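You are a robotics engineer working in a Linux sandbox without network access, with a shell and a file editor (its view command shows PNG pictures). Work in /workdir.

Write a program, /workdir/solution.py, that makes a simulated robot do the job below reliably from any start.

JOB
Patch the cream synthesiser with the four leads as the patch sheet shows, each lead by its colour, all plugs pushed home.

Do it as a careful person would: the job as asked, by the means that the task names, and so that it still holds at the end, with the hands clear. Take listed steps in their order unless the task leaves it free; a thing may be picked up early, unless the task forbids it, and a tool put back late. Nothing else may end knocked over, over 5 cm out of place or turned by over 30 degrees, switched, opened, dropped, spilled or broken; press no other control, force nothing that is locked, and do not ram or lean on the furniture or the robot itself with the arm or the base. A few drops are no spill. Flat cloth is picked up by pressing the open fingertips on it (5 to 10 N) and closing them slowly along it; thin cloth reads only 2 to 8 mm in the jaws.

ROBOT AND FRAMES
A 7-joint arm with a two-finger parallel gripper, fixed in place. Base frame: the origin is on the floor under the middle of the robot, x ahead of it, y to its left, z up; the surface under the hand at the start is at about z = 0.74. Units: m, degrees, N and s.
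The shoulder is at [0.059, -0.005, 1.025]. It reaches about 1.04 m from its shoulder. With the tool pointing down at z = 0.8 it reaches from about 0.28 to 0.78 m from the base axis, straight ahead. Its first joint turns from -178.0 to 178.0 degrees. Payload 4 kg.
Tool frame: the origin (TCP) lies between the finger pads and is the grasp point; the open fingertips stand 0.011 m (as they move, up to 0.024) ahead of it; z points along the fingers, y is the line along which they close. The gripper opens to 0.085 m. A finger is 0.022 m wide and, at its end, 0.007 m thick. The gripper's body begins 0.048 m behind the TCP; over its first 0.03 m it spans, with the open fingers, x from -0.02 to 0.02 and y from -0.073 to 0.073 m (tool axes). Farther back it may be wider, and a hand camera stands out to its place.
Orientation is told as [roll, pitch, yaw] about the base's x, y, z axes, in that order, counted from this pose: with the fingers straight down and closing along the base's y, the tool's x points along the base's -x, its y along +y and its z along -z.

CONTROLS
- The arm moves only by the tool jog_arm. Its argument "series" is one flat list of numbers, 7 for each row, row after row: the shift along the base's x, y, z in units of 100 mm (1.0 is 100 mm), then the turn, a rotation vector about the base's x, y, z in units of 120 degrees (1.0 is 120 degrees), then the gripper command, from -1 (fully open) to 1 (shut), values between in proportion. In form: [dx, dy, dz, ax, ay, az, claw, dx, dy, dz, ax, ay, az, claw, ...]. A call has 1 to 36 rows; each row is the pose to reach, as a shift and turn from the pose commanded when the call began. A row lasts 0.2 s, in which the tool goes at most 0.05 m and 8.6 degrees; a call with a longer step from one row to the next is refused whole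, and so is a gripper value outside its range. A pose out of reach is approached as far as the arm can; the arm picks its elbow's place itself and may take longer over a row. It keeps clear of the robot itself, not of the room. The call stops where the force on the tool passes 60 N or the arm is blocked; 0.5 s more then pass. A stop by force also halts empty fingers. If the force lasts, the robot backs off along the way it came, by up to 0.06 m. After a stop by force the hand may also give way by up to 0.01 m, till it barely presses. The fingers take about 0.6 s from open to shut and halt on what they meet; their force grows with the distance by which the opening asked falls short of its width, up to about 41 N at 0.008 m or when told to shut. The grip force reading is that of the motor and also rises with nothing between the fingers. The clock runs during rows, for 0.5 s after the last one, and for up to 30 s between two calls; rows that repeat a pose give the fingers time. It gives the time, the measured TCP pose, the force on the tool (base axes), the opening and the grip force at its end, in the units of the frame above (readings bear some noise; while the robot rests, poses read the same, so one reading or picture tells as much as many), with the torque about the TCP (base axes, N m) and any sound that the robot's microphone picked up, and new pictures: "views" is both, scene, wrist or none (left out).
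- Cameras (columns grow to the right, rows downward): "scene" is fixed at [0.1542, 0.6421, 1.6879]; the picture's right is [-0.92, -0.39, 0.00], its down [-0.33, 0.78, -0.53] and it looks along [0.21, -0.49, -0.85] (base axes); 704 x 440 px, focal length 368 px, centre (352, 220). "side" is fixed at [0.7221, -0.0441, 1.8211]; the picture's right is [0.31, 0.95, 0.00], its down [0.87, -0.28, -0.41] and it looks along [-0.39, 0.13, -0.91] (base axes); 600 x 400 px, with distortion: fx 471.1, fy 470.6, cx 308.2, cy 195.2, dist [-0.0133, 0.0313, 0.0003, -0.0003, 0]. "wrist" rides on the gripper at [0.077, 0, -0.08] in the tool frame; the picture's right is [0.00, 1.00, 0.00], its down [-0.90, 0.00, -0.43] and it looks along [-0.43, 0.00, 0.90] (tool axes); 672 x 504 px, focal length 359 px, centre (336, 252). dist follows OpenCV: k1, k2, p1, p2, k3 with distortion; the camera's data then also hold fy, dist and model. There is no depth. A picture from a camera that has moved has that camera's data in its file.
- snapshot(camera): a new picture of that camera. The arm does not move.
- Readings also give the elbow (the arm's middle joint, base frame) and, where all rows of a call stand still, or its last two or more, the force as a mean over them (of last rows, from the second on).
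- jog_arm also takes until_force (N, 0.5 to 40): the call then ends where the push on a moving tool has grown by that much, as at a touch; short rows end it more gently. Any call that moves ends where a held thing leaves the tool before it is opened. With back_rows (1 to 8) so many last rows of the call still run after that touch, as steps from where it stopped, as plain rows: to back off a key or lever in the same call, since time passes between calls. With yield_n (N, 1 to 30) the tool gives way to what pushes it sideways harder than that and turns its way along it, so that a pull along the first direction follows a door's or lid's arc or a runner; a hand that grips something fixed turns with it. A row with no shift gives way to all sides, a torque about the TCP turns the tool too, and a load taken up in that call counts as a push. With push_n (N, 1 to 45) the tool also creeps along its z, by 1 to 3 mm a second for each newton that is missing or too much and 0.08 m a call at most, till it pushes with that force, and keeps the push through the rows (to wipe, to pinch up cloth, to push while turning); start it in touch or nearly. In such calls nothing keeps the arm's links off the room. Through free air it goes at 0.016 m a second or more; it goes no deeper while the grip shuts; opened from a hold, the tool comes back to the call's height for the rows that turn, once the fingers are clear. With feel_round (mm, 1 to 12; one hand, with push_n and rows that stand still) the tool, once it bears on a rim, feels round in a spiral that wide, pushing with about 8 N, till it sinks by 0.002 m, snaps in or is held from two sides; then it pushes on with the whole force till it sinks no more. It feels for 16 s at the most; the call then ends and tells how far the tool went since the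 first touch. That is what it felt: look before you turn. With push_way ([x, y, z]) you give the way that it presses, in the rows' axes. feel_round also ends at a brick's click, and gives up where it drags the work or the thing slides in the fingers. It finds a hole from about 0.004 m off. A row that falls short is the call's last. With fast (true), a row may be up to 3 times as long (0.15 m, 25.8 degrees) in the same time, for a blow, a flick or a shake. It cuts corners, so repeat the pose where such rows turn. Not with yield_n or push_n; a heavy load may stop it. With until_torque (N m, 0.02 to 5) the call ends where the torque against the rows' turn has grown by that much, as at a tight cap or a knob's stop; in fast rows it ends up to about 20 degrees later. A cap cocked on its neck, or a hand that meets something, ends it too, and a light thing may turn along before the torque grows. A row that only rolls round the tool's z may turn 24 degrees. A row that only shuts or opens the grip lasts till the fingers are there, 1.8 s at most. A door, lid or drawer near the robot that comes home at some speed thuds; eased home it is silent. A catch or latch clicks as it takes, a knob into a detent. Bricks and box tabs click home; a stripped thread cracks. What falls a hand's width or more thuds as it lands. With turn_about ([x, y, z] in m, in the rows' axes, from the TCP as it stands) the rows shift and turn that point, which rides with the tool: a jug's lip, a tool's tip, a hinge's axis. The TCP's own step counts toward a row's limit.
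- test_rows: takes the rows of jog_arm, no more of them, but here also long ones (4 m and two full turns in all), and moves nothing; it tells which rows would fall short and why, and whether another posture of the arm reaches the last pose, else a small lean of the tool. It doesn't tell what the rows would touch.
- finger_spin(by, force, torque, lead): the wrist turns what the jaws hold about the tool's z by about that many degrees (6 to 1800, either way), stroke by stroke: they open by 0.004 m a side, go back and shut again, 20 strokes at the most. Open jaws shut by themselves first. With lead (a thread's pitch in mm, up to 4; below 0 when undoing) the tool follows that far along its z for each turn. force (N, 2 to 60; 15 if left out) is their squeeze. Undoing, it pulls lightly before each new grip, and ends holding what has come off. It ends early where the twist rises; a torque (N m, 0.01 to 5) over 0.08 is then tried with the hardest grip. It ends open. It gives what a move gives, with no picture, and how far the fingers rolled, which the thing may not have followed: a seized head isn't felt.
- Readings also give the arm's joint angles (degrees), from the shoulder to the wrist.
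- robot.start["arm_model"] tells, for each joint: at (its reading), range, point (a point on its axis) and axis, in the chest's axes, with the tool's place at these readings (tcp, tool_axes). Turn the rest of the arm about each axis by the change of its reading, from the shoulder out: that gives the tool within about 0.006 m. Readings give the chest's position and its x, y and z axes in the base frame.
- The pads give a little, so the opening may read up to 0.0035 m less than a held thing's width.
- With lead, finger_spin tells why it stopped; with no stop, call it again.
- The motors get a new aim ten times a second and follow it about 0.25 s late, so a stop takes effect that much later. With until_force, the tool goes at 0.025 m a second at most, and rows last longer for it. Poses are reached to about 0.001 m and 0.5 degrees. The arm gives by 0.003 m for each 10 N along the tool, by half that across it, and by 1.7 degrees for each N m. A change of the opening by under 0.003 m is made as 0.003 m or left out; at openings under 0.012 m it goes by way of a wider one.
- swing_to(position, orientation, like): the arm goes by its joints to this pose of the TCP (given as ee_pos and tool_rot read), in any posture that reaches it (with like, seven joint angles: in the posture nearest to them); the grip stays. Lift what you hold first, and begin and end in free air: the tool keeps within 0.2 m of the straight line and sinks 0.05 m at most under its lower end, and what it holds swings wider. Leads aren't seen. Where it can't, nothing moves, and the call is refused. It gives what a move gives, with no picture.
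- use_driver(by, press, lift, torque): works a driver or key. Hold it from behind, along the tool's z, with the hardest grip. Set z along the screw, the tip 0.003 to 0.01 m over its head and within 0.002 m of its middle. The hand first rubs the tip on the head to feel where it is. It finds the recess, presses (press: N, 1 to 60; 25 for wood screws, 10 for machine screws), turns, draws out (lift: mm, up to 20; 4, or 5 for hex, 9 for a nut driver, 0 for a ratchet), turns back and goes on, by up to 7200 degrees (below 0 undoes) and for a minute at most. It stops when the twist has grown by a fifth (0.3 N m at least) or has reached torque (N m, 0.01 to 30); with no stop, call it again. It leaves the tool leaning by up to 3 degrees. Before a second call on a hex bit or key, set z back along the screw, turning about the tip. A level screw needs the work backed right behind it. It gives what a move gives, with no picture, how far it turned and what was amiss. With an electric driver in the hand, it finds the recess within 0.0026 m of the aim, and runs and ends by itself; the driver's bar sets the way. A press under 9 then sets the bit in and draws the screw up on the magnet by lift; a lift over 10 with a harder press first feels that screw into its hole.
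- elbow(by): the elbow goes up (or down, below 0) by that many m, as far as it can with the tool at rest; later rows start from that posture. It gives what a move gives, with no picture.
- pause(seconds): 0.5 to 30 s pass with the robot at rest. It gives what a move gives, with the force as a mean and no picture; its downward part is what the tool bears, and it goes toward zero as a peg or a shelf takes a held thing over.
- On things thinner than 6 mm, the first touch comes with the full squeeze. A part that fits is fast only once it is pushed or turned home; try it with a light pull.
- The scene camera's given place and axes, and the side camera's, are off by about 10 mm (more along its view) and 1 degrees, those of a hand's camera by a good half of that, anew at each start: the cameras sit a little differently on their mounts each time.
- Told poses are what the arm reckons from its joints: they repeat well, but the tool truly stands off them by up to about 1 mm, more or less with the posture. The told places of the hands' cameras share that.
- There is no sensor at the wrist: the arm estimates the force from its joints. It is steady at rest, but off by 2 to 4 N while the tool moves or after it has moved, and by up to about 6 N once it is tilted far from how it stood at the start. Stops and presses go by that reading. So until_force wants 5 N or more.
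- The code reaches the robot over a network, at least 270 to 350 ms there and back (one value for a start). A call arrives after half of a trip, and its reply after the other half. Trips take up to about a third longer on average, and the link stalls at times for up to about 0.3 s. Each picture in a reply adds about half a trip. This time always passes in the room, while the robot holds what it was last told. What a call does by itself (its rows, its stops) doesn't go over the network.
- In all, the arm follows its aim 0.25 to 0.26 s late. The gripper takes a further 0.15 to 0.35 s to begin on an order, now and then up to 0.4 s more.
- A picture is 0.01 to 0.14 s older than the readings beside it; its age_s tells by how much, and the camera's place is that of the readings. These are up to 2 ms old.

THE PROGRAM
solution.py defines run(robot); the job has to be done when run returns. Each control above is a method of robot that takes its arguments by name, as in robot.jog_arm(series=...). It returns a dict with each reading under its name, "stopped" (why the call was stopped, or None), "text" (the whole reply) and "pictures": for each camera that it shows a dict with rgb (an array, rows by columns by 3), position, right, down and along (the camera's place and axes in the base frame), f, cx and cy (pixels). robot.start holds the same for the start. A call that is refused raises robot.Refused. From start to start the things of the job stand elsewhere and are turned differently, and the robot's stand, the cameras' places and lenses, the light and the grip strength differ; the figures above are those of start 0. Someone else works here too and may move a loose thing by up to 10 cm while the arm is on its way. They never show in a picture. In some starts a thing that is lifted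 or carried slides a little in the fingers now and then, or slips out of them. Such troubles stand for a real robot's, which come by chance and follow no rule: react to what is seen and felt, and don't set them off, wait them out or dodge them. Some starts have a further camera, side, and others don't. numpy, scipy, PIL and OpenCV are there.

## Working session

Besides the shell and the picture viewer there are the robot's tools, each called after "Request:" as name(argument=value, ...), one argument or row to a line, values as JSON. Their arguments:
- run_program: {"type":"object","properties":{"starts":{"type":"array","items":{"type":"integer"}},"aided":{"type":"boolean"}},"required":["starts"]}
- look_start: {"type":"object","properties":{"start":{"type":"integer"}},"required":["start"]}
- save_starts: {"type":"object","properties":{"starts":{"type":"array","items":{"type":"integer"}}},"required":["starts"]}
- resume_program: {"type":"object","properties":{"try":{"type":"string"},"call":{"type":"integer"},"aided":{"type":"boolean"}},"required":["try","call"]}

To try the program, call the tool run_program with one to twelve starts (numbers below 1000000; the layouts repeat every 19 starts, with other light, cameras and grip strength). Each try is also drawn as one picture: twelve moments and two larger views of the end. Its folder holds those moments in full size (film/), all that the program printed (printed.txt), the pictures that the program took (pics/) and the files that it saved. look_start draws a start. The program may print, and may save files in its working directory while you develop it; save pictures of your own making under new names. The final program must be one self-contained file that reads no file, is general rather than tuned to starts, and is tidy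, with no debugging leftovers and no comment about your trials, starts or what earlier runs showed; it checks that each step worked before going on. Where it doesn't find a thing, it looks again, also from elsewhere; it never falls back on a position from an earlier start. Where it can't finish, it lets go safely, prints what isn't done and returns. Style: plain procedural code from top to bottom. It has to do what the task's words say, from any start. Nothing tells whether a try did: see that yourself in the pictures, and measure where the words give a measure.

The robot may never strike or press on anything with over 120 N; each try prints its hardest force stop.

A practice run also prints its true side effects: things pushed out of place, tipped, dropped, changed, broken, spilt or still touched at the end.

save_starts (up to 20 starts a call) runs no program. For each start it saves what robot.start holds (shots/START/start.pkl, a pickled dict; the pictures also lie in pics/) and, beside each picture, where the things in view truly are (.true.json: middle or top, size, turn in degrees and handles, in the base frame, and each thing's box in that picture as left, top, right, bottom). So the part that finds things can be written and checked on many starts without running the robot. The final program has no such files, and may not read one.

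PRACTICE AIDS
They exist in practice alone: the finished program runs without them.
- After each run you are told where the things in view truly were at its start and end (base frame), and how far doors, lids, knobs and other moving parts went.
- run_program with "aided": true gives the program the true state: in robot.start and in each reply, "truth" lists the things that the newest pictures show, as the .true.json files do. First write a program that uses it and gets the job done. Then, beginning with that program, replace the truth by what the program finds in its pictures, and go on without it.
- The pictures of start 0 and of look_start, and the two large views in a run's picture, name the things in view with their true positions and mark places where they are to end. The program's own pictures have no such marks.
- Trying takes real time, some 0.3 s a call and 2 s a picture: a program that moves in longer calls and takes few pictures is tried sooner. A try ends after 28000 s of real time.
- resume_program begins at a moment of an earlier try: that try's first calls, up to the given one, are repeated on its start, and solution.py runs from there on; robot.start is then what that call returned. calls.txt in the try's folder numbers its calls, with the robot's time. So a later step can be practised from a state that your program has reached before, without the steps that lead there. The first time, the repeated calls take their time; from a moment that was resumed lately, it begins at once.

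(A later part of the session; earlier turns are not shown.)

```bash
cd /workdir && cat src/h_plug.py src/i_survey.py
```

```text
# ---------------------------------------------------------------- finding plugs

def ramp(value, low, high):
    return np.clip((value - low) / (high - low), 0, 1)


def colour_map(pic, colour):
    """How surely each pixel shows a lead of this colour, judged against the colour of the table."""
    rgb = blur(pic["rgb"].astype(np.float32), 0.6)
    a, b = np.moveaxis(chroma(rgb) - W.wood, -1, 0)
    sure = {"red": lambda: ramp(a - 0.5 * b, 0.3, 0.65),
            "yellow": lambda: ramp(b - 0.7 * abs(a + 0.05), 0.12, 0.45),
            "green": lambda: ramp(-a - 0.5 * np.maximum(b - 0.3, 0), 0.15, 0.42) * ramp(b - 0.6 * a, 0.0, 0.2),
            "blue": lambda: ramp(-a - b, 0.55, 0.95) * ramp(-a, 0.12, 0.28)}[colour]()
    sure = (sure * ramp(rgb.max(2), 12, 30)).astype(np.float32)
    return cv2.morphologyEx(sure, cv2.MORPH_CLOSE, cv2.getStructuringElement(cv2.MORPH_ELLIPSE, (5, 5)))


def unhidden(pic):
    """1 where the fingers don't hide the picture."""
    mask = np.ones(pic["rgb"].shape[:2], np.float32)
    points = np.r_[finger_points(pic["gap"]), box_points((-0.016, 0.016), (-0.04, 0.04), (-0.043, -0.031), 0.01)]
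    for side in (-1, 1):
        half = points[side * points[:, 1] >= pic["gap"] / 2 - 1e-6]
        pixels = project(pic, half @ pic["tool"].T + pic["tcp"]).astype(np.int32)
        cv2.fillConvexPoly(mask, cv2.convexHull(pixels), 0.0)
    return cv2.erode(mask, np.ones((5, 5)))


def plug_outline():
    """Points on a plug's coloured outline: way from the tip, to the side, round the rim; normal; weight."""
    rows = []
    for side in (-1, 1):
        rows += [(way, side * BARREL_RADIUS, 0, 0, side, 1) for way in np.linspace(PIN + 0.002, BARREL_END - 0.002, 8)]
        rows += [(PIN, side * BARREL_RADIUS * np.cos(a), BARREL_RADIUS * np.sin(a), 1, 0, 1.3) for a in (0.6, 0.8, 0.95)]
        rows += [(BARREL_END, side * 0.0062, -0.003, -1, 0, 0.7)]
        rows += [(way, side * radius, 0, 0, side, 0.7) for way, radius in ((0.065, 0.0043), (0.069, 0.0034), (0.073, 0.0026))]
    return np.array(rows).T


OUTLINE = plug_outline()


def plug_score(views, tips, axes, edge):
    """For rows of plug poses: how well the colour ends at the outline, in the mean over the views."""
    way, aside, around, forth, out, weight = (column[None, :, None] for column in OUTLINE)
    core = np.array([0.005, 0.013, 0.036, 0.046, 0.056, 0.066, 0.071])[None, :, None]
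    total, seen = 0.0, 0.0
    for pic, colours, clear in views:
        sight = tips - 0.046 * axes - camera_pose(pic)[0]
        sight /= np.linalg.norm(sight, axis=1, keepdims=True)
        side = np.cross(axes, sight)
        side /= np.linalg.norm(side, axis=1, keepdims=True) + 1e-9
        ahead, rim = np.cross(sight, side), np.cross(side, axes)
        rim *= np.sign((rim * ahead).sum(1, keepdims=True))
        points = tips[:, None] - way * axes[:, None] + aside * side[:, None] + around * rim[:, None]
        normals = edge * (forth * ahead[:, None] + out * side[:, None])
        inner, outer = project(pic, points - normals), project(pic, points + normals)
        shown = sample(clear, inner) * weight[..., 0]
        middle = project(pic, tips[:, None] - core * axes[:, None])
        filled, counts = sample(colours, middle), sample(clear, middle)
        wrong = (abs(filled - (core[..., 0] > PIN)) * counts).sum(1)
        total += ((sample(colours, inner) - sample(colours, outer)) * shown).sum(1) - 1.5 * wrong
        seen += np.maximum(shown.sum(1), 0.6 * weight.sum())
    return total / seen


def plug_poses(x):
    """Tips and axes for rows of (x, y, z of the barrel's middle, yaw, pitch)."""
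    axes = np.c_[np.cos(x[:, 4]) * np.cos(x[:, 3]), np.cos(x[:, 4]) * np.sin(x[:, 3]), np.sin(x[:, 4])]
    return x[:, :3] + 0.046 * axes, axes


def climb(score, x, spread, rounds=14):
    """Improve x by rounds of ever finer sampling; score(rows, fineness) rates many rows at once."""
    rng = np.random.default_rng(0)
    for fineness in np.geomspace(1, 0.06, rounds):
        rows = x + rng.normal(size=(120, len(x))) * spread * fineness
        x = rows[np.argsort(-score(rows, fineness))[:8]].mean(0)
    return x, score(x[None], 0.0)[0]


def support(point):
    """The height of the panel or table under a point."""
    u, v = synth_uv(point)
    return W.synth[2] if abs(u) < SYNTH_HALF[0] and abs(v) < SYNTH_HALF[1] else W.table


def fit_plug(views, colour, x, flat):
    def score(rows, fineness):
        return plug_score(views, *plug_poses(rows), 0.0012 + 0.002 * fineness)

    x = np.r_[x[:2], support(x[:3]) + BARREL_RADIUS, x[3], 0.0] if flat else x
    x, quality = climb(score, x, np.array([0.003, 0.003, 0.005 * (not flat), 0.2, 0.25 * (not flat)]))
    tips, axes = plug_poses(x[None])
    return SimpleNamespace(colour=colour, x=x, tip=tips[0], axis=axes[0], middle=x[:3], flat=flat, quality=quality)


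def colour_views(pics, colour):
    return [(pic, colour_map(pic, colour), unhidden(pic)) for pic in pics]


def cover(pic, mask, a, b, radius):
    """Zero a rod between two points in a picture-sized mask."""
    ends = project(pic, np.array([a, b])).round().astype(int).clip(-5000, 5000)
    depth = max(((a + b) / 2 - camera_pose(pic)[0]) @ pic["along"], 0.05)
    cv2.line(mask, ends[0].tolist(), ends[1].tolist(), 0.0, int(2 * radius * pic["f"] / depth) + 2)


def thick_spots(pic, colours):
    """Pixels where the colour is as wide as a plug's barrel, the clearest first; seated plugs are left out."""
    colours = colours * unhidden(pic)
    for socket in W.seated:
        cover(pic, colours, socket_point(socket), socket_point(socket) + 0.04 * UP, 0.009)
    width = 0.014 * pic["f"] / (camera_pose(pic)[0][2] - W.table)
    thick = blur(colours, 0.35 * width) - blur(colours, 1.5 * width)
    spots = []
    while len(spots) < 6 and thick.max() > 0.17:
        spots.append(cv2.minMaxLoc(thick)[3])
        cv2.circle(thick, spots[-1], int(1.5 * width), 0.0, -1)
    return spots


def find_plugs(pics, colour):
    """The loose plugs of one colour that the pictures show, the surest first."""
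    views = colour_views(pics, colour)
    heights, yaws, pitches = (k.ravel() for k in np.meshgrid(
        W.table + BARREL_RADIUS + np.r_[0:0.1:0.0097], np.radians(np.r_[0:360:20]), np.radians([20, 0, -20, -45, -70])))
    plugs = []
    for pic, colours, _ in views:
        for pixel in thick_spots(pic, colours):
            unexplained = np.ones(colours.shape, np.float32)
            for plug in plugs:
                cover(pic, unexplained, plug.tip - 0.034 * plug.axis, plug.tip - 0.068 * plug.axis, 0.007)
            if not unexplained[pixel[::-1]]:
                continue
            x = np.c_[on_level(pic, [pixel], heights[:, None]), yaws, pitches]
            x = x[np.argmax(plug_score(views, *plug_poses(x), 0.0035) - 0.05 * abs(x[:, 4]))]
            turned = np.r_[x[:3], x[3] + np.pi, -x[4]]
            plug = max((fit_plug(views, colour, start, False) for start in (x, turned)), key=lambda p: p.quality)
            lying = fit_plug(views, colour, plug.x, True)
            plug = lying if lying.quality > plug.quality - 0.04 else plug
            known = [other.middle for other in plugs] + [socket_point(s) + 0.016 * UP for s in W.seated]
            if (plug.quality > 0.4 and plug.middle[2] > support(plug.middle)
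                    and all(np.linalg.norm(plug.middle - place) > 0.012 for place in known)):
                plugs.append(plug)
    return sorted(plugs, key=lambda p: -p.quality)[:2]


def wood_colour(pic):
    """The colour of the table, from a band round the synthesiser."""
    u, v = np.meshgrid(np.r_[-0.3:0.3:0.005], np.r_[-0.16:0.12:0.005])
    band = (abs(u) > 0.22) | (v < -0.13)
    pixels = project(pic, synth_point(u, v, -SYNTH_HEIGHT))
    return np.median(chroma(sample(blur(pic["rgb"], 1), pixels))[band & in_picture(pic, pixels)], 0)


# ---------------------------------------------------------------- looking round

def ground():
    """The map's points, each on the table or on the panel."""
    u, v = synth_uv(MAP)
    return MAP + np.where((abs(u) < SYNTH_HALF[0]) & (abs(v) < SYNTH_HALF[1]), W.synth[2], W.table)[..., None] * UP


def map_table(pic):
    """From a picture of the whole table: where it is bare, and where coloured heaps lie on it."""
    rgb = sample(blur(pic["rgb"], 1) * unhidden(pic)[..., None], project(pic, MAP + W.table * UP))
    u, v = synth_uv(MAP)
    round_synth = (abs(u) < 0.24) & (abs(v) < 0.16)
    off_wood, light = np.linalg.norm(chroma(rgb) - W.wood, axis=-1), rgb[..., 0]
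    wood = (off_wood < 0.18) & (light > 0.62 * np.median(light[round_synth & (off_wood < 0.1)]))
    wood = widen(1 - widen(1 - wood.astype(np.uint8), 0.004), 0.004)
    W.bare = 1 - widen(1 - widen(wood, 0.016), 0.016)
    heap = (off_wood > 0.25) & (np.linalg.norm(chroma(rgb), axis=-1) > 0.5) & (W.bare == 0) & ~round_synth
    W.clutter = 0.09 * widen(1 - widen(1 - heap.astype(np.uint8), 0.016), 0.024)


def map_cables(pics):
    """Note where leads lie on the table or the panel, as far as all the pictures show it."""
    points = ground() + 0.002 * UP
    pixels = [project(pic, points) for pic in pics]
    shown = np.min([sample(unhidden(pic), at) for pic, at in zip(pics, pixels)], 0) > 0.5
    for colour in COLOURS:
        marks = [(sample(colour_map(pic, colour), at) > 0.6).astype(np.uint8) for pic, at in zip(pics, pixels)]
        agreed = np.max(marks, 0) & np.min([widen(mark, 0.002) for mark in marks], 0)
        W.cables[colour][shown] = agreed[shown]


def lies_under(colour):
    """How often other leads cut the picture of this one."""
    own = W.cables[colour]
    over = np.max([W.cables[other] for other in COLOURS if other != colour], 0) & widen(own, 0.03)
    labels, count = ndimage.label(own, np.ones((3, 3)))
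    pieces = [k for k in range(1, count + 1) if (labels == k).sum() > 20]
    joined = ndimage.label(own | widen(over, 0.002), np.ones((3, 3)))[0]
    return len(pieces) - len({joined[labels == k][0] for k in pieces})


def overview(place=(0.54, 0.13)):
    return look_at(np.r_[place, W.table], 0.63, [slanted(np.pi, 6)], np.radians([0, -20, 20]))


def close_views(place, distance=0.25):
    """Two pictures of a place from different sides."""
    directions = [slanted(azimuth, 20) for azimuth in np.radians(np.r_[0:360:45])] + [-UP]
    first = look_at(place, distance, directions)
    if first is None:
        return []
    sight = unit(place - np.array(first["position"]))
    second = look_at(place, distance, [d for d in directions + [slanted(a, 35) for a in np.r_[0:6.2:0.785]]
                                       if d @ sight < np.cos(np.radians(26))])
    return [first] if second is None else [first, second]


def likely_places(colour):
    """Places to look for a lead's plugs: where they were last, then what wider looks suggest, then all over."""
    if colour in W.last_seen:
        yield W.last_seen[colour]
    for centre in ((0.54, 0.13), (0.5, -0.1), (0.5, 0.4)):
        pic = overview(centre)
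        for pixel in [] if pic is None else thick_spots(pic, colour_map(pic, colour))[:3]:
            place = on_level(pic, pixel, W.table + BARREL_RADIUS)
            if support(on_level(pic, pixel, W.synth[2])) > W.table:
                place = on_level(pic, pixel, W.synth[2] + BARREL_RADIUS)
            if W.room.fixed[cell(place)] < W.synth[2] + 0.05 and np.linalg.norm(place[:2]) < 0.9:
                yield place
    for u, v in ((0.27, 0), (0, -0.15), (-0.27, 0), (0, 0.12), (0.45, 0), (-0.45, 0)):
        yield synth_point(u, v, -0.04)


def survey(colour):
    """Find the loose plugs of a lead and what lies round them. Gives the plugs of that lead."""
    for place in likely_places(colour):
        for _ in range(2):
            update_room()
            pics = close_views(place)
            plugs = find_plugs(pics, colour) if pics else []
            if not plugs:
                break
            place = np.mean([p.middle for p in plugs if np.linalg.norm(p.middle - plugs[0].middle) < 0.1], 0)
            if all(sample(unhidden(pic), project(pic, plugs[0].tip - np.c_[[0.02, 0.08]] * plugs[0].axis)[None]).min()
                   for pic in pics):
                break
        if plugs:
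            W.last_seen[colour] = place
            W.loose = plugs + [p for other in COLOURS if other != colour and free_sockets(other)
                               for p in find_plugs(pics, other)]
            map_cables(pics)
            return plugs
    return []


def feel_panel():
    """Touch the panel between its sockets with the shut fingers, which gives its height and the table's."""
    set_fingers(0.0)
    R = np.array([turn(yaw * UP) @ TOOL_DOWN for yaw in np.radians(np.r_[0:360:30])])
    q = postures(np.tile(synth_point(0, -0.02, 0.024 + 0.04), (len(R), 1)), R)[1]
    if len(q) and travel(q[np.argmin(strain(q) + effort(q, W.q))]):
        felt = touch_down(0.025, step=0.005) or touch_down(0.04)
        if felt:
            W.synth[2] = W.p[2] - 0.024
            W.table = W.synth[2] - SYNTH_HEIGHT
        jog(0.07 * UP)
    set_fingers(OPENING)


def locate_synth():
    """Find the synthesiser from high above. Gives the picture, or None."""
    for centre in ((0.54, 0.13), (0.5, -0.05), (0.5, 0.3), (0.62, 0.13)):
        pic = overview(centre)
        fit, pose = (0, None) if pic is None else search_synth(pic)
        if fit > 0.4:
            W.synth = pose
            return pic
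    return None


def measure_synth():
    """Look at the holes from all round, to measure the synthesiser's place and the camera's mount."""
    pics = []
    rounds = ([(0, 20, 0.26), (70, 40, 0.2), (140, 15, 0.24), (0, 42, 0.18), (-70, 40, 0.2), (-140, 15, 0.24)],
              [(35, 25, 0.22), (105, 25, 0.28), (-35, 25, 0.22), (-105, 25, 0.28)])
    for views in rounds:
        for azimuth, slant, distance in views:
            side = W.synth[3] + np.radians(90 + azimuth)
            pic = look_at(synth_point(0, -0.02), distance, [slanted(side, slant)], side + np.radians([0, -15, 15]))
            pics += [] if pic is None else [pic]
        if pics and calibrate(pics):
            return True
    return False


def find_patch():
    """Look at the sheet till it has been read."""
    target = synth_point(0, 0.28, 0.07)
    for aside, distance in ((0, 0.48), (0, 0.45), (0.15, 0.5), (-0.15, 0.5), (0, 0.38)):
        front = W.synth[3] - np.pi / 2
        pic = look_at(target + aside * heading(W.synth[3]), distance, [slanted(front, slant) for slant in (26, 32)],
                      front + np.radians([180, 160, 200]))
        if pic is not None:
            pose = search_sheet(pic)
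            patch = read_sheet(pic, pose)
            if patch:
                W.sheet, W.patch = pose, patch
                return True
            if np.linalg.norm(pose[:3] - target) < 0.25:
                target = pose[:3]
    return False
```

```bash
cd /workdir && cat src/j_plan.py src/k_act.py src/l_main.py src/z_debug.py dev.py build.sh
```

```text
# ---------------------------------------------------------------- planning grips

def free_sockets(colour):
    return [socket for socket in W.patch[colour] if socket not in W.seated]


def anchor(colour):
    """Where the lead leaves its seated plug, or None."""
    seated = [socket for socket in W.patch[colour] if socket in W.seated]
    return socket_point(seated[0]) + 0.044 * UP if seated else None


def plug_frame(axis):
    """Axes x along the plug, y level and z as nearly up as can be."""
    side = unit(np.cross(UP, axis) + [1e-9, 0, 0])
    return np.c_[axis, side, np.cross(axis, side)]


def grip(tilt_deg, flip=False, roll_deg=0, way=0.046, opening=OPENING):
    """A grip in the plug's frame, counted from its tip: the fingers lean toward the tip by the tilt."""
    tilt, roll = np.radians([tilt_deg, roll_deg])
    R = turn([roll, 0, 0]) @ turn([0, -tilt, 0]) @ np.diag([-1.0, 1.0, -1.0] if flip else [1.0, -1.0, -1.0])
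    depth = BARREL_RADIUS - FLOOR_GAP - 0.011 * abs(np.sin(tilt)) - (opening / 2 + 0.007) * abs(np.sin(roll))
    p = np.array([-way, 0, 0]) + turn([roll, 0, 0]) @ [0, 0, -depth] - 0.024 * R[:, 2]
    return SimpleNamespace(p=p, R=R, opening=opening, tilt=tilt_deg, way=way,
                           cost=(OPENING - opening) * 100 + abs(roll_deg) / 15)


def grip_poses(grips, tip, axis):
    frame = plug_frame(axis)
    return np.array([tip + frame @ g.p for g in grips]), np.array([frame @ g.R for g in grips])


def cable_cost(p, R, opening, cables):
    """For rows of tool poses: a cost for cables under the fingertips or between them."""
    points = np.concatenate([finger_points(gap) for gap in (opening, 0.019)])
    placed = points[points[:, 2] > 0.01] @ R.transpose(0, 2, 1) + p[:, None]
    low = placed[..., 2] < W.room.fixed[cell(placed)] + 0.006
    return 3.0 * ((cables[cell(placed)] > 0) & low).any(1)


def cables_beside(plug):
    """The map of all leads without the plug itself."""
    own = np.zeros(MAP.shape[:2], np.float32)
    raise_bar(own, plug.tip - 0.03 * plug.axis, plug.tip - 0.075 * plug.axis, 0.014, 1)
    return np.max([W.cables[c] * (own == 0 if c == plug.colour else 1) for c in COLOURS], 0)


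def rate_grips(grips, tip, axis, cables):
    """The grips that the hand and the arm can take on a plug that lies so, as (cost, grip, posture over it)."""
    p, R = grip_poses(grips, tip, axis)
    cost = np.array([g.cost for g in grips])
    for opening in {g.opening for g in grips}:
        same = np.array([g.opening == opening for g in grips])
        cost[same] += cable_cost(p[same], R[same], opening, cables)
        cost[same] += np.where(hand_room(p[same], R[same], opening) > 0, 0, np.inf)
        cost[same] += np.where(hand_room(p[same], R[same], opening + 0.004) > 0, 0, 0.7)
    free = np.flatnonzero(np.isfinite(cost))
    free = free[np.argsort(cost[free])[:60]]
    row, q = postures(p[free], R[free])
    row = free[row]
    over, reached = inverse(p[row] + HOVER * UP, R[row], q, rounds=8, ease=False)
    good = reached & (arm_room(q) > 0) & (abs(over - q).max(1) < 0.6)
    cost = cost[row] + (strain(q) + strain(over)) / 2
    return sorted([(cost[k], grips[row[k]], over[k]) for k in np.flatnonzero(good)], key=lambda option: option[0])


def plugging_grips():
    """Grips that lean so far that the plug can be stood upright without the hand meeting the panel."""
    grips = [grip(tilt, opening=opening) for tilt in (46, 50, 55, 60) for opening in (OPENING, 0.02)]
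    for g in grips:
        g.cost += abs(g.tilt - 57) / 20
    return grips


def moving_grips():
    """Grips that will do to lay a plug somewhere else."""
    grips = [grip(tilt, flip, roll, way, opening) for tilt in range(-45, 46, 15) for flip in (False, True)
             for roll in (0, -10, 10) for way in (0.046, 0.036, 0.017) for opening in (OPENING, 0.02)]
    for g in grips:
        g.cost += abs(g.tilt) / 90 + (0.046 - g.way) * 50
    return grips


def hold_of(g):
    """The tip and the axis of a gripped plug in the tool's frame."""
    return SimpleNamespace(tip=-g.R.T @ g.p, axis=g.R[0].copy())


def upright(hold, azimuth):
    """The tool's axes when the held plug points down and the wrist leans toward the azimuth."""
    lean = unit(hold.axis * hold.axis[2] - UP)
    return (np.c_[-UP, heading(azimuth), np.cross(-UP, heading(azimuth))]
            @ np.c_[hold.axis, lean, np.cross(hold.axis, lean)].T)


def rate_pluggings(hold, socket, start):
    """The ways to push a held plug into a socket, as (cost, posture over the socket)."""
    azimuths = np.radians(np.r_[0:360:15])
    R = np.array([upright(hold, azimuth) for azimuth in azimuths])
    p = socket_point(socket) - PIN * UP - R @ hold.tip
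    palm = height_over(W.room.palm, PALM, p, R)
    free = np.flatnonzero((hand_room(p, R, OPENING + 0.004) > 0))
    row, q = postures(p[free], R[free])
    row = free[row]
    over, reached = inverse(p[row] + (PIN + AIM_HEIGHT) * UP, R[row], q, rounds=8, ease=False)
    away, left = inverse(p[row] - 0.04 * R[row, :, 2] + 0.03 * UP, R[row], q, rounds=8, ease=False)
    good = reached & left & (arm_room(q) > 0.005) & (np.maximum(abs(over - q), abs(away - q)).max(1) < 0.6)
    cost = strain(q) + strain(over) + effort(over, start) + 30 * np.maximum(0, 0.02 - palm[row])
    return sorted([(cost[k], over[k]) for k in np.flatnonzero(good)], key=lambda option: option[0])


def plan_plugging(plug):
    """The best way to take a lying plug straight to a socket, or None."""
    if not plug.flat:
        return None
    socket = min(free_sockets(plug.colour), key=lambda s: np.linalg.norm(socket_point(s) - plug.middle))
    plans = []
    for cost, g, q in rate_grips(plugging_grips(), plug.tip, plug.axis, cables_beside(plug))[:6]:
        plans += [SimpleNamespace(cost=cost + more / 2, plug=plug, grip=g, q=q, socket=socket)
                  for more, _ in rate_pluggings(hold_of(g), socket, q)[:1]]
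    return min(plans, key=lambda plan: plan.cost, default=None)


def resting_places(plug):
    """Poses on the bare table from which the plug could be taken to a socket, as (cost, tip, axis)."""
    others = np.max([W.cables[colour] for colour in COLOURS if colour != plug.colour], 0)
    taken = ((W.bare == 0) | (W.room.fingers > W.table + 0.002)).astype(np.uint8)
    shut = widen(taken, 0.04) | widen(others, 0.03)
    middles = MAP[::12, ::12][shut[::12, ::12] == 0] + (W.table + BARREL_RADIUS) * UP
    middles, yaws = np.repeat(middles, 24, 0), np.tile(np.radians(np.r_[0:360:15]), len(middles))
    tips, axes = plug_poses(np.c_[middles, yaws, 0 * yaws])
    cost = 4 * np.linalg.norm(middles - plug.middle, axis=1) + 0.5 * np.arccos(np.clip(axes @ plug.axis, -1, 1))
    cost += widen(W.cables[plug.colour], 0.02)[cell(middles)] * 0.3 + 3 * widen(taken, 0.012)[cell(tips)]
    if anchor(plug.colour) is not None:
        cost += 30 * np.maximum(0, np.linalg.norm(tips - PLUG_LENGTH * axes - anchor(plug.colour), axis=1) - 0.28)
    g = grip(55)
    frames = np.stack([axes, np.cross(UP, axes), np.tile(UP, (len(axes), 1))], 2)
    p, R = tips + frames @ g.p, frames @ g.R
    reach = np.linalg.norm(p - 0.31 * R[:, :, 2] - W.arm.points[1], axis=1)
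    order = [k for k in np.argsort(cost) if 0.33 < reach[k] < 0.66][:1500]
    order = np.array(order, int)[hand_room(p[order] + 0.002 * UP, R[order], 0.05) > 0][:150]
    row, q = postures(p[order], R[order])
    row = order[row]
    best = {}
    for k, total in sorted(zip(row, cost[row] + strain(q) + 9 * (arm_room(q) < 0.02)), key=lambda pair: pair[1]):
        best.setdefault(k, (total, tips[k], axes[k]))
    return list(best.values())


def plan_moving(plug):
    """The best way to lay a plug where it can be gripped for plugging, or None."""
    cables, plans = cables_beside(plug), []
    options = rate_grips(moving_grips(), plug.tip, plug.axis, cables)
    places = resting_places(plug)[:40] if options else []
    for cost, g, q in options[:10] if places else []:
        p, R = (np.concatenate(k) for k in zip(*(grip_poses([g], tip, axis) for _, tip, axis in places)))
        row, there = postures(p + HOVER * UP, R)
        down, reached = inverse(p[row], R[row], there, rounds=8, ease=False)
        good = reached & (hand_room(p[row], R[row], OPENING) > 0) & (arm_room(down) > 0)
        total = cost + np.array([places[k][0] for k in row]) + strain(there) / 2 + effort(there, q) / 2
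        plans += [SimpleNamespace(cost=total[k], plug=plug, grip=g, q=q, socket=None, there=there[k],
                                  rest=places[row[k]][1:]) for k in np.flatnonzero(good)]
    return min(plans, key=lambda plan: plan.cost, default=None)


def plan_next(plugs):
    """The best next step for a lead: a plug to a socket, or else to a better place on the table."""
    plans = []
    for plug in plugs:
        update_room([other for other in W.loose if other is not plug])
        plan = plan_plugging(plug)
        if plan is None or plan.cost > 3:
            moving = plan_moving(plug)
            if moving is not None:
                moving.cost += 2
                plans.append(moving)
        plans += [] if plan is None else [plan]
    return min(plans, key=lambda plan: plan.cost, default=None)


# ---------------------------------------------------------------- handling a plug

def holding():
    return W.gap > 0.003


def plug_load(hold):
    return hold.tip - np.c_[[0.0, 0.03, 0.06]] * hold.axis


def held_tip(hold):
    return W.p + W.R @ hold.tip


def pick(plan):
    """Grip the planned plug and lift it. Gives how it sits in the hand, or None if it isn't held."""
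    plug, g = plan.plug, plan.grip
    update_room(W.loose)
    set_fingers(g.opening)
    if not travel(plan.q):
        return None
    again = fit_plug(colour_views([snapshot()], plug.colour), plug.colour, plug.x, plug.flat)
    trace('again', again.quality, plug.quality, again.middle - plug.middle)
    if again.quality < 0.4 * plug.quality or np.linalg.norm(again.middle - plug.middle) > 0.008:
        return None
    plug = again if plug.flat else plug
    p, R = (k[0] for k in grip_poses([g], plug.tip, plug.axis))
    glide(p + 0.012 * UP, R)
    glide(p + 0.006 * UP, R)
    if plug.flat:
        felt = touch_down(0.006 + FLOOR_GAP + 0.003)
        early = W.p[2] + FLOOR_GAP - p[2]
        trace('touch', felt, early)
        if early > 0.005:
            jog(HOVER * UP)
            return None
        if felt and early < 0.0015:
            plug.tip = plug.tip + early * UP
        jog(FLOOR_GAP * UP if felt else 0.003 * UP)
    else:
        touch_down(0.006)
    tip, axis = W.R.T @ (plug.tip - W.p), W.R.T @ plug.axis
    hold = SimpleNamespace(tip=tip * [1, 0, 1], axis=unit(axis * [1, 0, 1]), colour=plug.colour)
    set_fingers(0.0)
    trace('gripped', W.gap, hold.tip, hold.axis, pic=True)
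    jog(HOVER * UP)
    trace('lifted', W.gap, pic=True)
    return hold if holding() else None


def let_go(opening=OPENING + 0.002):
    """Open the fingers and draw them back."""
    set_fingers(opening)
    jog(-0.04 * W.R[:, 2], step=0.012)
    jog(0.04 * UP)


def lay_down(hold):
    """Lower the held plug to what lies under it, and let go."""
    lowest = min(held_tip(hold)[2], W.p[2] + (finger_points(W.gap) @ W.R[2]).min())
    way = lowest - support(held_tip(hold))
    if not touch_down(max(way - 0.012, 0.001), force=8, step=0.005):
        touch_down(0.016)
    jog(FLOOR_GAP * UP)
    set_fingers(OPENING + 0.002)
    jog(HOVER * UP, step=0.015)


def move_plug(plan):
    hold = pick(plan)
    if hold is None:
        return False
    update_room([other for other in W.loose if other is not plan.plug])
    travel(plan.there, plug_load(hold))
    W.last_seen[hold.colour] = W.p * [1, 1, 0] + W.table * UP
    lay_down(hold)
    return True


def refind_socket(pic, socket):
    """The socket's place as this picture shows it, or None if the holes aren't where they were."""
    holes = find_holes(pic, 0.002, 0.003)
    offsets = [on_level(pic, pixel, W.synth[2] + NUT) - NUT * UP - socket_point(s) for s, pixel in holes.items()]
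    weights = [1 / (0.02 + np.linalg.norm(socket_point(s) - socket_point(socket))) ** 2 for s in holes]
    trace('holes', {s: (o[:2] * 1000).round(1).tolist() for s, o in zip(holes, offsets)})
    if not holes:
        return None
    return socket_point(socket) + np.average(offsets, 0, weights)


def push_home(hold, socket):
    """Push a plug that has entered its socket till it snaps. Tells whether it did."""
    W.snapped = False
    for force in (14, 12, 12):
        touch_down(0.04, force=force)
        jog(hold=1)
        trace('push', W.snapped, held_tip(hold) - socket_point(socket), W.force)
        if W.snapped:
            break
    return W.snapped


def plug_in(plan):
    """Take the planned plug to its socket and push it home. Tells whether it is home."""
    hold = pick(plan)
    if hold is None:
        return False
    update_room([other for other in W.loose if other is not plan.plug])
    others = [p.middle for p in W.loose if p.colour == hold.colour and p is not plan.plug]
    if not any(travel(q, plug_load(hold)) for _, q in rate_pluggings(hold, plan.socket, W.q)[:4]):
        lay_down(hold)
        return False
    if not holding():
        return False
    trace('over', W.gap, held_tip(hold), pic=True)
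    target = refind_socket(snapshot(), plan.socket)
    target = socket_point(plan.socket) if target is None else target
    R = Rotation.align_vectors([-UP], [W.R @ hold.axis])[0].as_matrix() @ W.R
    for _ in range(2):
        glide(target + 0.008 * UP - R @ hold.tip, R)
    trace('aimed', held_tip(hold) - target, pic=True)
    touch_down(0.045, force=7)
    trace('entered', held_tip(hold) - target, W.force)
    if held_tip(hold)[2] > target[2] - 0.008:
        trace('MISS', pic=True)
        reply = jog(hold=3, push_n=10, feel_round=6, push_way=[0, 0, -1])
        trace('felt', reply['text'][-300:], held_tip(hold) - target, pic=True)
    home = push_home(hold, plan.socket)
    jog(0.0006 * max(W.force[2] - 3, 0) * UP)
    trace('eased', W.force)
    if home:
        W.seated[plan.socket] = hold.colour
    let_go()
    trace('left', pic=True)
    if others:
        away = others[0] - socket_point(plan.socket)
        W.last_seen[hold.colour] = others[0] - unit(away * [1, 1, 0]) * max(0, np.linalg.norm(away) - 0.3) / 2
    return home


# ---------------------------------------------------------------- the job

def begin(robot):
    W.robot, W.snapped, W.opening = robot, False, OPENING
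    W.table, W.mount, W.synth, W.sheet = 0.74, np.zeros(6), None, None
    W.seated, W.last_seen, W.loose = {}, {}, []
    W.cables = {colour: np.zeros(MAP.shape[:2], np.uint8) for colour in COLOURS}
    W.clutter = np.where(MAP[..., 0] > 0.62, 0.28, 0.08)
    read_arm(robot.start)
    note(robot.start)
    update_room()
    glide(np.r_[W.p[:2], max(W.p[2], 1.1)])


def get_to_know_the_table():
    """Find the synthesiser, read the sheet and map the table. Gives what went wrong, or None."""
    whole = locate_synth()
    if whole is None:
        return "the synthesiser wasn't found"
    W.wood = wood_colour(whole)
    if not find_patch():
        return "the patch sheet couldn't be read"
    map_table(whole)
    update_room()
    feel_panel()
    if not measure_synth():
        return "the synthesiser's sockets couldn't be measured"
    map_table(whole)
    map_cables([whole])
    for colour in COLOURS:
        spots = [on_level(whole, pixel, W.table) for pixel in thick_spots(whole, colour_map(whole, colour))]
        spots = [spot for spot in spots if W.bare[cell(spot)]][:2]
        if spots:
            W.last_seen[colour] = np.mean([s for s in spots if np.linalg.norm(s - spots[0]) < 0.1], 0)
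    trace('known', W.synth, W.mount, W.patch, W.last_seen)
    return None


def run(robot):
    begin(robot)
    trouble = get_to_know_the_table()
    if trouble:
        print("Not done:", trouble)
        return
    for colour in ORDER:
        for attempt in range(7):
            if not free_sockets(colour):
                break
            plugs = survey(colour)
            trace('survey', colour, [(p.x, p.flat, p.quality) for p in plugs], [lies_under(c) for c in COLOURS])
            plan = plan_next(plugs)
            if plan is None:
                trace('NOPLAN')
                break
            trace('plan', plan.cost, plan.grip.tilt, plan.grip.way, plan.grip.opening, plan.socket, np.degrees(plan.q).round(), getattr(plan, 'rest', ''))
            done = plug_in(plan) if plan.socket else move_plug(plan)
            trace('RESULT', colour, plan.socket, done)
    update_room()
    overview()
    print(W.seated)


# DEBUG
import pickle, traceback, os
ORDER = ("green", "yellow", "blue", "red")
np.set_printoptions(suppress=True, precision=4, linewidth=250)
LOG = []
class Spy:
    def __init__(s, robot):
        s.r = robot; s.start = robot.start; s.Refused = robot.Refused; s.n = 0; s.t = 0; s.truth = None
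    def __getattr__(s, name):
        def call(**k):
            try: r = getattr(s.r, name)(**k)
            except s.Refused as e:
                trace('REFUSED', name, e); raise
            s.n += 1; s.t = r.get('time_s', s.t)
            if r.get('truth') and r.get('pictures'): s.truth = r['truth']
            if name == 'snapshot': LOG.append(dict(n=s.n, tcp=W.p, tool=W.R, gap=W.gap, q=W.q, truth=r.get('truth'), W=state()))
            if any('reach' in x for x in r): trace('SHORT', name, [x for x in r if 'reach' in x])
            if 'heard' in r['text'] or (r.get('stopped') and 'until_force' not in k): trace('TEXT', r.get('stopped'), r['text'].partition('heard')[2][:80])
            return r
        return call
def state():
    import copy
    return copy.deepcopy({k: v for k, v in vars(W).items() if k in ('table', 'mount', 'synth', 'sheet', 'seated', 'wood', 'patch', 'last_seen', 'loose')})
def dump(name):
    pickle.dump({k: v for k, v in vars(W).items() if k not in ('robot', 'room')}, open(name, 'wb'))
def trace(tag, *a, pic=False):
    if pic: W.robot.snapshot(camera='wrist')
    with open('trace.txt', 'a') as f: print(W.robot.n, round(W.robot.t), tag, *[round(x, 4) if isinstance(x, float) else x for x in a], file=f)
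    if tag == 'survey':
        import gzip
        pickle.dump({k: v for k, v in vars(W).items() if k not in ('robot', 'room')}, gzip.open('W%03d.pkl.gz' % W.robot.n, 'wb', 1))
_run = run
def run(robot):
    try: _run(Spy(robot))
    except Exception:
        trace('CRASH', traceback.format_exc()); print('CRASH')
    pickle.dump(LOG, open('log.pkl', 'wb'))
import glob, json, pickle, time, sys, os
for _f in sorted(glob.glob('/workdir/src/[a-y]_*.py')): exec(compile(open(_f).read(),_f,'exec'))
from mont import mont
from t3 import truth
def load(f):
    c={k:(np.array(v) if isinstance(v,list) else v) for k,v in json.load(open(f[:-4]+'.json')).items()}
    c['rgb']=cv2.imread(f)[...,::-1].copy(); return c
def true_synth(i):
    T=truth(i%19)+truth(i%19+19); s=[t for t in T if t['name']=='patch synthesiser'][0]
    return np.r_[s['centre'][:2],0.798,np.radians(s['yaw'])]
np.set_printoptions(suppress=True,precision=4,linewidth=200)
W.table=0.74; W.mount=np.zeros(6)
def logs(pat='runs/008_*'):
    return {int(d.split('start')[1]):pickle.load(open(d+'/log.pkl','rb')) for d in sorted(glob.glob(pat))}
def bgr(p): return p['rgb'][...,::-1].copy()
def setup(log):
    W.table=0.74; W.mount=np.zeros(6); W.seated={}
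    W.synth=search_synth(log[0][1])[1]; pics=[e[1] for e in log if e[0]=='cal']
    return calibrate(pics),pics
def setup2(i,log):
    read_arm(pickle.load(open(f'shots/{i}/start.pkl','rb')))
    for e in log:
        p,R=forward(e[2][None])[:2]; e[1].update(tcp=p[0],tool=R[0],gap=0.085 if e[0] in('over','sheet','cal') else 0.024)
    setup(log); W.wood=wood_colour(log[0][1])
def draw(pic,plugs,im=None):
    im=bgr(pic) if im is None else im
    for p in plugs:
        a=project(pic,p.tip-np.array([0,0.03,0.062,0.074])[:,None]*p.axis)
        for k in a: cv2.circle(im,tuple(int(j) for j in np.rint(k*8)),14,(255,0,255) if p.flat else (0,255,255),-1,cv2.LINE_AA,3)
    return im
def runpics(d):
    log=pickle.load(open(d+'/log.pkl','rb')); fs=sorted(glob.glob(d+'/pics/*_wrist.png'))[1:]
    return {e['n']:dict(e,file=f) for e,f in zip(log,fs)}
def getpic(e,restore=True):
    if restore: vars(W).update(e['W'])
    return dict(load(e['file']),tcp=e['tcp'],tool=e['tool'],gap=e['gap'])
def showpics(d,ns,cols=3,scale=0.7,crop=None):
    P=runpics(d); ims=[]
    for n in ns:
        n=max(k for k in P if k<=n); im=cv2.imread(P[n]['file'])
        if crop: im=im[crop[0]:crop[1],crop[2]:crop[3]].copy()
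        cv2.putText(im,str(n),(5,22),0,0.8,(255,0,255),2); ims.append(im)
    mont(ims,cols,'/workdir/v/a.png',scale)
cd /workdir && cat src/[a-z]_*.py > solution.py && python3 -c "import ast;ast.parse(open('solution.py').read())" && wc -l solution.py
```

```bash
cd /workdir && cat src/g_sheet.py sp.py mont.py; sed -e 's/np.float64//g; s/array//g' runs/010_start0/trace.txt | cut -c1-220 | head -120
```

```text
# ---------------------------------------------------------------- reading the sheet

def chroma(rgb):
    """Two logarithmic colour ratios, which shade leaves nearly unchanged."""
    level = np.log(np.asarray(rgb, np.float32) + 6)
    return level[..., :2] - level[..., 1:]


def sheet_point(pose, right, up):
    """The place of a point on the leaning sheet; its pose is (x, y, z of its middle, yaw, lean)."""
    rise = np.sin(pose[4]) * heading(pose[3] + np.pi / 2) + np.cos(pose[4]) * UP
    return pose[:3] + np.asarray(right)[..., None] * heading(pose[3]) + np.asarray(up)[..., None] * rise


def search_sheet(pic):
    """The pose at which the sheet's grid of socket symbols best covers dark dots of the picture."""
    darkest = np.log(pic["rgb"].min(2).astype(np.float32) + 15)
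    paper = blur(cv2.dilate(blur(darkest, 1), np.ones((15, 15))), 4) > np.percentile(darkest, 60)
    dots = np.clip(blur(darkest, 7) - blur(darkest, 2.5), -0.1, 0.3) * paper
    step, z, lean = 0.003, W.table + SHEET_MIDDLE, SHEET_LEAN
    grid = level_grid(np.array([0.7, 0.1, z]), 0.5, 0.7, step)
    rows = [sample(dots, project(pic, grid + up * np.cos(lean) * UP)) for up in SYMBOL_UP[:3]]
    best = (-np.inf, None)
    for yaw in np.radians(np.arange(-150, -30, 1.5)):
        offsets = sheet_point(np.array([0, 0, 0, yaw, lean]), SYMBOL_RIGHT, SYMBOL_UP)[:, :2] / step
        total = sum(np.roll(rows[k % 3], -np.rint(offset).astype(int), (0, 1)) for k, offset in enumerate(offsets))
        if total.max() > best[0]:
            best = (total.max(), np.r_[grid[np.unravel_index(total.argmax(), total.shape)], yaw, lean])

    def misfit(x):
        pixels = project(pic, sheet_point(best[1] + x * [0.05, 0.05, 0.05, 0.3, 0.3], SYMBOL_RIGHT, SYMBOL_UP))
        return x @ x - sample(dots, pixels[None]).sum()

    x = minimize(misfit, np.zeros(5), method="Nelder-Mead", options={"initial_simplex": np.eye(6, 5) * 0.05}).x
    return best[1] + x * [0.05, 0.05, 0.05, 0.3, 0.3]


def read_sheet(pic, pose):
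    """The two sockets of each colour, or None unless the picture shows just such a patch."""
    around = np.arange(16) * np.pi / 8
    inks = {"red": (1.0, 0.0), "yellow": (0.15, 1.0), "green": (-0.8, 0.6), "blue": (-0.55, -0.85)}
    patch = {colour: [] for colour in COLOURS}
    for socket, right, up in zip(SOCKETS, SYMBOL_RIGHT, SYMBOL_UP):
        rings = [project(pic, sheet_point(pose, right + r * np.cos(around), up + r * np.sin(around)))
                 for r in (0.0068, 0.016)]
        if not in_picture(pic, rings[1]).all():
            return None
        ink, paper = (np.median(chroma(sample(pic["rgb"], ring[None])[0]), 0) for ring in rings)
        if np.linalg.norm(ink - paper) > 0.3:
            patch[max(inks, key=lambda colour: (ink - paper) @ inks[colour])].append(socket)
    return patch if all(len(ends) == 2 for ends in patch.values()) else None
exec(open('/workdir/dev.py').read())
ns=[int(k) for k in sys.argv[2].split(',')]
showpics(glob.glob('/workdir/runs/'+sys.argv[1])[0],ns,int(sys.argv[3]) if len(sys.argv)>3 else 3,float(sys.argv[4]) if len(sys.argv)>4 else 0.7)
import sys, cv2, numpy as np
def mont(files,cols,out,scale=1.0):
    ims=[cv2.imread(f) if isinstance(f,str) else f for f in files]
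    ims=[cv2.resize(i,None,fx=scale,fy=scale,interpolation=cv2.INTER_AREA if scale<1 else cv2.INTER_CUBIC) for i in ims]
    h=max(i.shape[0] for i in ims); w=max(i.shape[1] for i in ims)
    rows=(len(ims)+cols-1)//cols
    M=np.zeros((rows*h,cols*w,3),np.uint8)
    for k,i in enumerate(ims):
        M[k//cols*h:k//cols*h+i.shape[0],k%cols*w:k%cols*w+i.shape[1]]=i
    cv2.imwrite(out,M)
if __name__=='__main__':
    mont(sys.argv[4:],int(sys.argv[2]),sys.argv[1],float(sys.argv[3]))
23 55 known [ 0.4149  0.0641  0.7982 -1.689 ] [ 0.0001  0.0024  0.0102  0.0031 -0.0038  0.0004] {'red': [(0, 0), (1, 0)], 'blue': [(1, 1), (3, 0)], 'yellow': [(2, 0), (3, 2)], 'green': [(1, 2), (2, 1)]} {'blue': ([ 0.300
27 62 survey green [(([ 0.321 , -0.35  ,  0.7472,  3.2288,  0.    ]), True, (0.8311885787921698)), (([ 0.3173, -0.31  ,  0.7472,  3.2331,  0.    ]), True, (0.8286208946790016))] [0, 0, 0, 0]
27 62 plan 0.907 55 0.046 0.024 (2, 1) [ -21.   63.   15.   71.   18.   92. -148.] 
30 70 again 0.9316 0.8286 [-0.0007  0.0004  0.    ]
33 75 touch False -0.0002
36 78 gripped 0.0141 [0.0246 0.     0.0629] [0.5764 0.     0.8171]
38 80 lifted 0.0141
41 88 over 0.0141 [0.3845 0.0255 0.8281]
42 88 holes {(0, 0): [-0.3, 0.1], (0, 1): [-0.1, 0.0], (0, 2): [-0.2, -0.3], (1, 0): [-0.3, -0.0], (1, 1): [-0.3, -0.2], (1, 2): [-0.3, -0.2], (2, 0): [-0.4, 0.0], (2, 1): [-0.4, -0.0], (2, 2): [-0.3, -0.1], (3, 2): [-0.
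45 91 aimed [-0.0004  0.      0.0076]
46 95 entered [ 0.     -0.0002 -0.0112] [ 0.8 -0.2 -0.8]
48 99 push False [-0.0001 -0.0004 -0.0191] [-0.1 -1.1 -1.1]
50 102 push False [-0.     -0.0005 -0.0192] [ 0.5 -3.  -0.3]
52 104 push False [-0.     -0.0005 -0.0192] [ 0.7 -3.4 -0.3]
53 106 eased [ 0.8 -3.5  0. ]
57 110 left
57 110 RESULT green (2, 1) False
65 123 survey green [(([ 0.379 , -0.23  ,  0.759 ,  4.3456, -0.3919]), False, (0.8025942525801053))] [0, 1, 2, 0]
65 123 plan 2.5898 0 0.046 0.024 None [-55.  36.  -4. 105. -21.  52. 135.] (([ 0.3761, -0.3324,  0.7472]), ([-0.2588, -0.9659,  0.    ]))
68 140 again 0.9853 0.8026 [ 0.0001 -0.0014 -0.0048]
73 146 gripped 0.0137 [-0.0464 -0.      0.0183] [-1.     -0.     -0.0008]
75 148 lifted 0.0137
81 160 RESULT green None True
85 165 survey green [(([ 0.387 , -0.272 ,  0.7487,  4.4714,  0.1726]), False, (0.7095449896882523))] [0, 0, 1, 0]
85 165 plan 2.3927 0 0.046 0.024 None [-32.  31.   1. 112.  15.  34.  96.] (([ 0.3761, -0.3564,  0.7472]), ([-0.2588, -0.9659,  0.    ]))
88 175 again 0.7916 0.7095 [-0.0007 -0.0026 -0.0013]
93 181 gripped 0.0137 [-0.0457  0.      0.0175] [-1.     -0.      0.0002]
95 183 lifted 0.0137
101 194 RESULT green None True
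105 198 survey green [(([ 0.3906, -0.2648,  0.7511,  4.4309,  0.0985]), False, (0.7542411639912651))] [0, 0, 1, 0]
105 198 plan 2.2652 0 0.046 0.024 None [-36.  31.  -2. 111.  11.  37. -80.] (([ 0.4001, -0.3324,  0.7472]), ([-0.2588, -0.9659,  0.    ]))
108 214 again 0.8189 0.7542 [-0.0005  0.001  -0.0033]
113 220 gripped 0.0137 [0.0459 0.     0.0178] [ 1.     -0.     -0.0008]
115 222 lifted 0.0137
121 233 RESULT green None True
125 238 survey green [(([ 0.4111, -0.2748,  0.7491,  4.5217, -0.0717]), False, (0.7147552489055967))] [0, 0, 0, 0]
125 238 plan 2.2446 0 0.046 0.024 None [-42.  36.  -2. 102.  -3.  45. 122.] (([ 0.4001, -0.3564,  0.7472]), ([-0.2588, -0.9659,  0.    ]))
128 255 again 0.7437 0.7148 [-0.0002 -0.0032 -0.005 ]
133 261 gripped 0.0141 [-0.046  -0.      0.0181] [-1.      0.      0.0019]
135 263 lifted 0.0137
141 274 RESULT green None True
145 279 survey green [(([ 0.4133, -0.2765,  0.7472,  4.5471,  0.    ]), True, (0.6667001823305475))] [0, 0, 0, 0]
145 279 plan 1.3058 46 0.046 0.024 (2, 1) [  -5.   42.    1.  117. -112.  -50.   27.] 
149 293 again 0.8943 0.6667 [-0.0008 -0.0007  0.    ]
152 298 touch False -0.0003
155 300 gripped 0.0141 [ 0.0314 -0.      0.0577] [0.6934 0.     0.7206]
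157 302 lifted 0.0141
162 312 RESULT green (2, 1) False
166 318 survey green [(([ 0.4127, -0.2766,  0.7492,  4.5294, -0.1314]), False, (0.7933738287855066))] [0, 0, 0, 0]
166 318 plan 2.3123 0 0.046 0.024 None [-45.  37.  -3.  99.  -6.  48. 126.] (([ 0.3761, -0.3564,  0.7472]), ([-0.2588, -0.9659,  0.    ]))
171 334 again 0.7847 0.7934 [ 0.0002 -0.0017 -0.0055]
176 340 gripped 0.0137 [-0.0456 -0.      0.0178] [-1.     -0.     -0.0048]
178 342 lifted 0.0137
184 353 RESULT green None True
188 358 survey yellow [(([ 0.3194, -0.223 ,  0.7472,  3.0883,  0.    ]), True, (0.7243309277458255)), (([ 0.3232, -0.2379,  0.7472,  9.3212,  0.    ]), True, (0.6849486804535599))] [0, 0, 1, 0]
188 358 NOPLAN
192 367 survey blue [(([ 0.3051, -0.1554,  0.7472,  3.1878,  0.    ]), True, (0.5860964701491959)), (([ 0.3062, -0.195 ,  0.7445,  3.1649, -0.0743]), False, (0.5788295654719379))] [0, 0, 0, 0]
192 367 plan 4.1721 15 0.046 0.024 None [ -33.   31.   -1.  115.    1.   52. -145.] (([ 0.3962, -0.335 ,  0.7472]), ([-0.866, -0.5  ,  0.   ]))
195 388 again 0.6056 0.5861 [0.0007 0.0002 0.    ]
198 393 touch True -0.0007
201 396 gripped 0.0137 [0.0445 0.     0.0363] [ 0.9664 -0.      0.2571]
203 398 lifted 0.0137
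209 411 RESULT blue None True
213 415 survey blue [(([ 0.4305, -0.3143,  0.7472,  4.4647,  0.    ]), True, (0.4702912810857275)), (([ 0.337 , -0.2013,  0.7472,  3.1209,  0.    ]), True, (0.4676536622039061))] [0, 1, 2, 0]
213 415 plan 0.9034 55 0.046 0.024 (3, 0) [  -3.   50.    6.  108. -114.  -57.   27.] 
220 434 again 0.6454 0.4703 [-0.0008 -0.0001  0.    ]
223 440 touch True 0.0
226 442 gripped 0.0141 [ 0.0246 -0.      0.0642] [ 0.575  -0.      0.8182]
228 444 lifted 0.0141
234 456 over 0.0141 [ 0.4186 -0.0643  0.8279]
235 456 holes {(0, 1): [-0.1, -0.6], (0, 2): [-0.2, -0.4], (1, 1): [2.0, 1.1], (1, 2): [0.2, -0.2], (2, 0): [-0.2, -0.1], (2, 2): [-0.0, -0.5], (3, 0): [-0.2, 0.1], (3, 1): [-0.2, -0.1], (3, 2): [-0.1, -0.1]}
238 459 aimed [-0.0002 -0.0005  0.0084]
239 463 entered [-0.0005 -0.0002 -0.0134] [ 0.8 -0.4 -5.6]
241 466 push False [-0.0006  0.0002 -0.0188] [-0.2  1.3 -1.9]
243 469 push False [-0.0007  0.0001 -0.0188] [-1.2  1.4  0. ]
245 472 push False [-0.0008  0.     -0.0188] [-0.3  1.4 -0.2]
246 473 eased [-0.4  1.3 -0.2]
250 478 left
250 478 RESULT blue (3, 0) False
274 519 survey blue [(([ 0.3366, -0.1895,  0.746 ,  3.5236, -0.0314]), False, (0.4693881409388466))] [0, 0, 2, 0]
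274 519 plan 3.2732 15 0.046 0.024 None [ -25.   30.   -0.  117.   14.   43. -144.] (([ 0.4275, -0.3445,  0.7472]), ([-0.7071, -0.7071,  0.    ]))
277 536 again 0.7518 0.4694 [ 0.0019  0.0013 -0.0048]
282 542 gripped 0.0141 [0.0449 0.     0.0338] [0.9646 0.     0.2638]
284 544 lifted 0.0141
290 557 RESULT blue None True
294 561 survey blue [(([ 0.4219, -0.2939,  0.7485,  4.4294, -0.2179]), False, (0.5150677555725359))] [0, 0, 1, 0]
294 561 plan 2.3589 0 0.046 0.024 None [-49.  40.  -3.  94. -11.  53. 127.] (([ 0.4001, -0.3804,  0.7472]), ([-0.2588, -0.9659,  0.    ]))
297 580 again 0.5695 0.5151 [-0.0002 -0.0023 -0.0065]
302 586 gripped 0.0141 [-0.0461 -0.      0.0187] [-1.     -0.     -0.0038]
304 588 lifted 0.0141
310 600 RESULT blue None True
314 604 survey blue [(([ 0.4135, -0.3072,  0.7526,  4.4769,  0.2772]), False, (0.47134896528314746))] [0, 1, 1, 0]
314 604 plan 2.4887 0 0.046 0.024 None [-28.  34.   3. 107.  23.  36.  89.] (([ 0.4241, -0.3804,  0.7472]), ([-0.2588, -0.9659,  0.    ]))
317 614 again 0.469 0.4713 [-0.0029 -0.003  -0.0101]
317 614 RESULT blue None False
337 647 survey blue [(([ 0.4124, -0.3064,  0.7486,  4.3463, -0.3454]), False, (0.4851488659592333))] [0, 0, 1, 0]
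337 647 plan 2.6602 15 0.046 0.024 None [-45.  37.  -2.  98.  -5.  47. 116.] (([ 0.4241, -0.3804,  0.7472]), ([-0.2588, -0.9659,  0.    ]))
340 657 again 0.5439 0.4851 [-0.0008 -0.0026 -0.0044]
345 662 gripped 0.0141 [-0.0449 -0.      0.033 ] [-0.9664  0.      0.257 ]
347 664 lifted 0.0141
353 676 RESULT blue None True
370 707 survey blue [(([ 0.4282, -0.3161,  0.7472,  4.5618,  0.    ]), True, (0.45323783695241626))] [0, 0, 2, 0]
370 707 plan 0.871 55 0.046 0.024 (3, 0) [  -3.   49.    5.  114. -106.  -54.   22.] 
374 722 again 0.6068 0.4532 [-0.0006 -0.0013  0.    ]
377 728 touch False -0.0002
380 730 gripped 0.0137 [0.0239 0.     0.0629] [ 0.5736 -0.      0.8192]
382 732 lifted 0.0137
388 744 over 0.0141 [ 0.4229 -0.0712  0.8291]
389 744 holes {(0, 1): [-0.4, 0.2], (0, 2): [-0.4, -0.1], (1, 1): [-0.1, -0.1], (1, 2): [-0.4, 0.2], (2, 0): [-1.4, 0.4], (2, 2): [-0.3, -0.0], (3, 0): [-2.9, -2.5], (3, 1): [-0.4, 0.2], (3, 2): [-0.4, 0.0]}
391 747 TEXT None : snap
392 747 aimed [ 0.0004 -0.0009  0.0087]
393 749 entered [-0.0004 -0.0008  0.0087] [-0.7 -0.5  0.6]
394 749 MISS
395 755 TEXT stopped in row 4: it sank and bears again, or is held from two sides; the commanded pose is now the measured one 
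396 755 felt  of: [160.0, -320.0]
the tool went since the first touch: [-0.0039, -0.001, -0.0123]
chest position: [-0.0, 0.0001, 1.0246]
chest axes: [[1.0, 0.0, 0.0], [0.0, 1.0, 0.0], [0.0, 0.0, 1.0]]
stopped in row 4: it sank and bears again, or is held from two sides; the commanded pose is now the measured one [-0.0038 -0.001  -0.0037]
398 758 push False [-0.0061 -0.0038 -0.0038] [ 0.7 -0.3 -0.1]
```

View /workdir/start0/pics/000_scene.png

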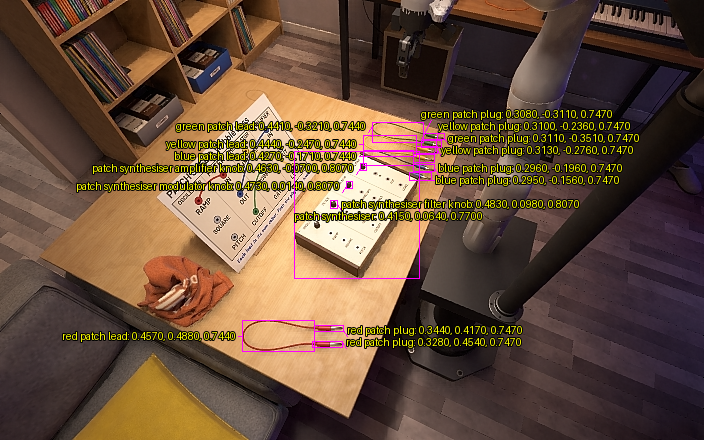

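```bash
cd /workdir && python3 sp.py 010_start0 25,38,41,45,57,63,65,85,145 3 0.7
```

```text
(no output)
```

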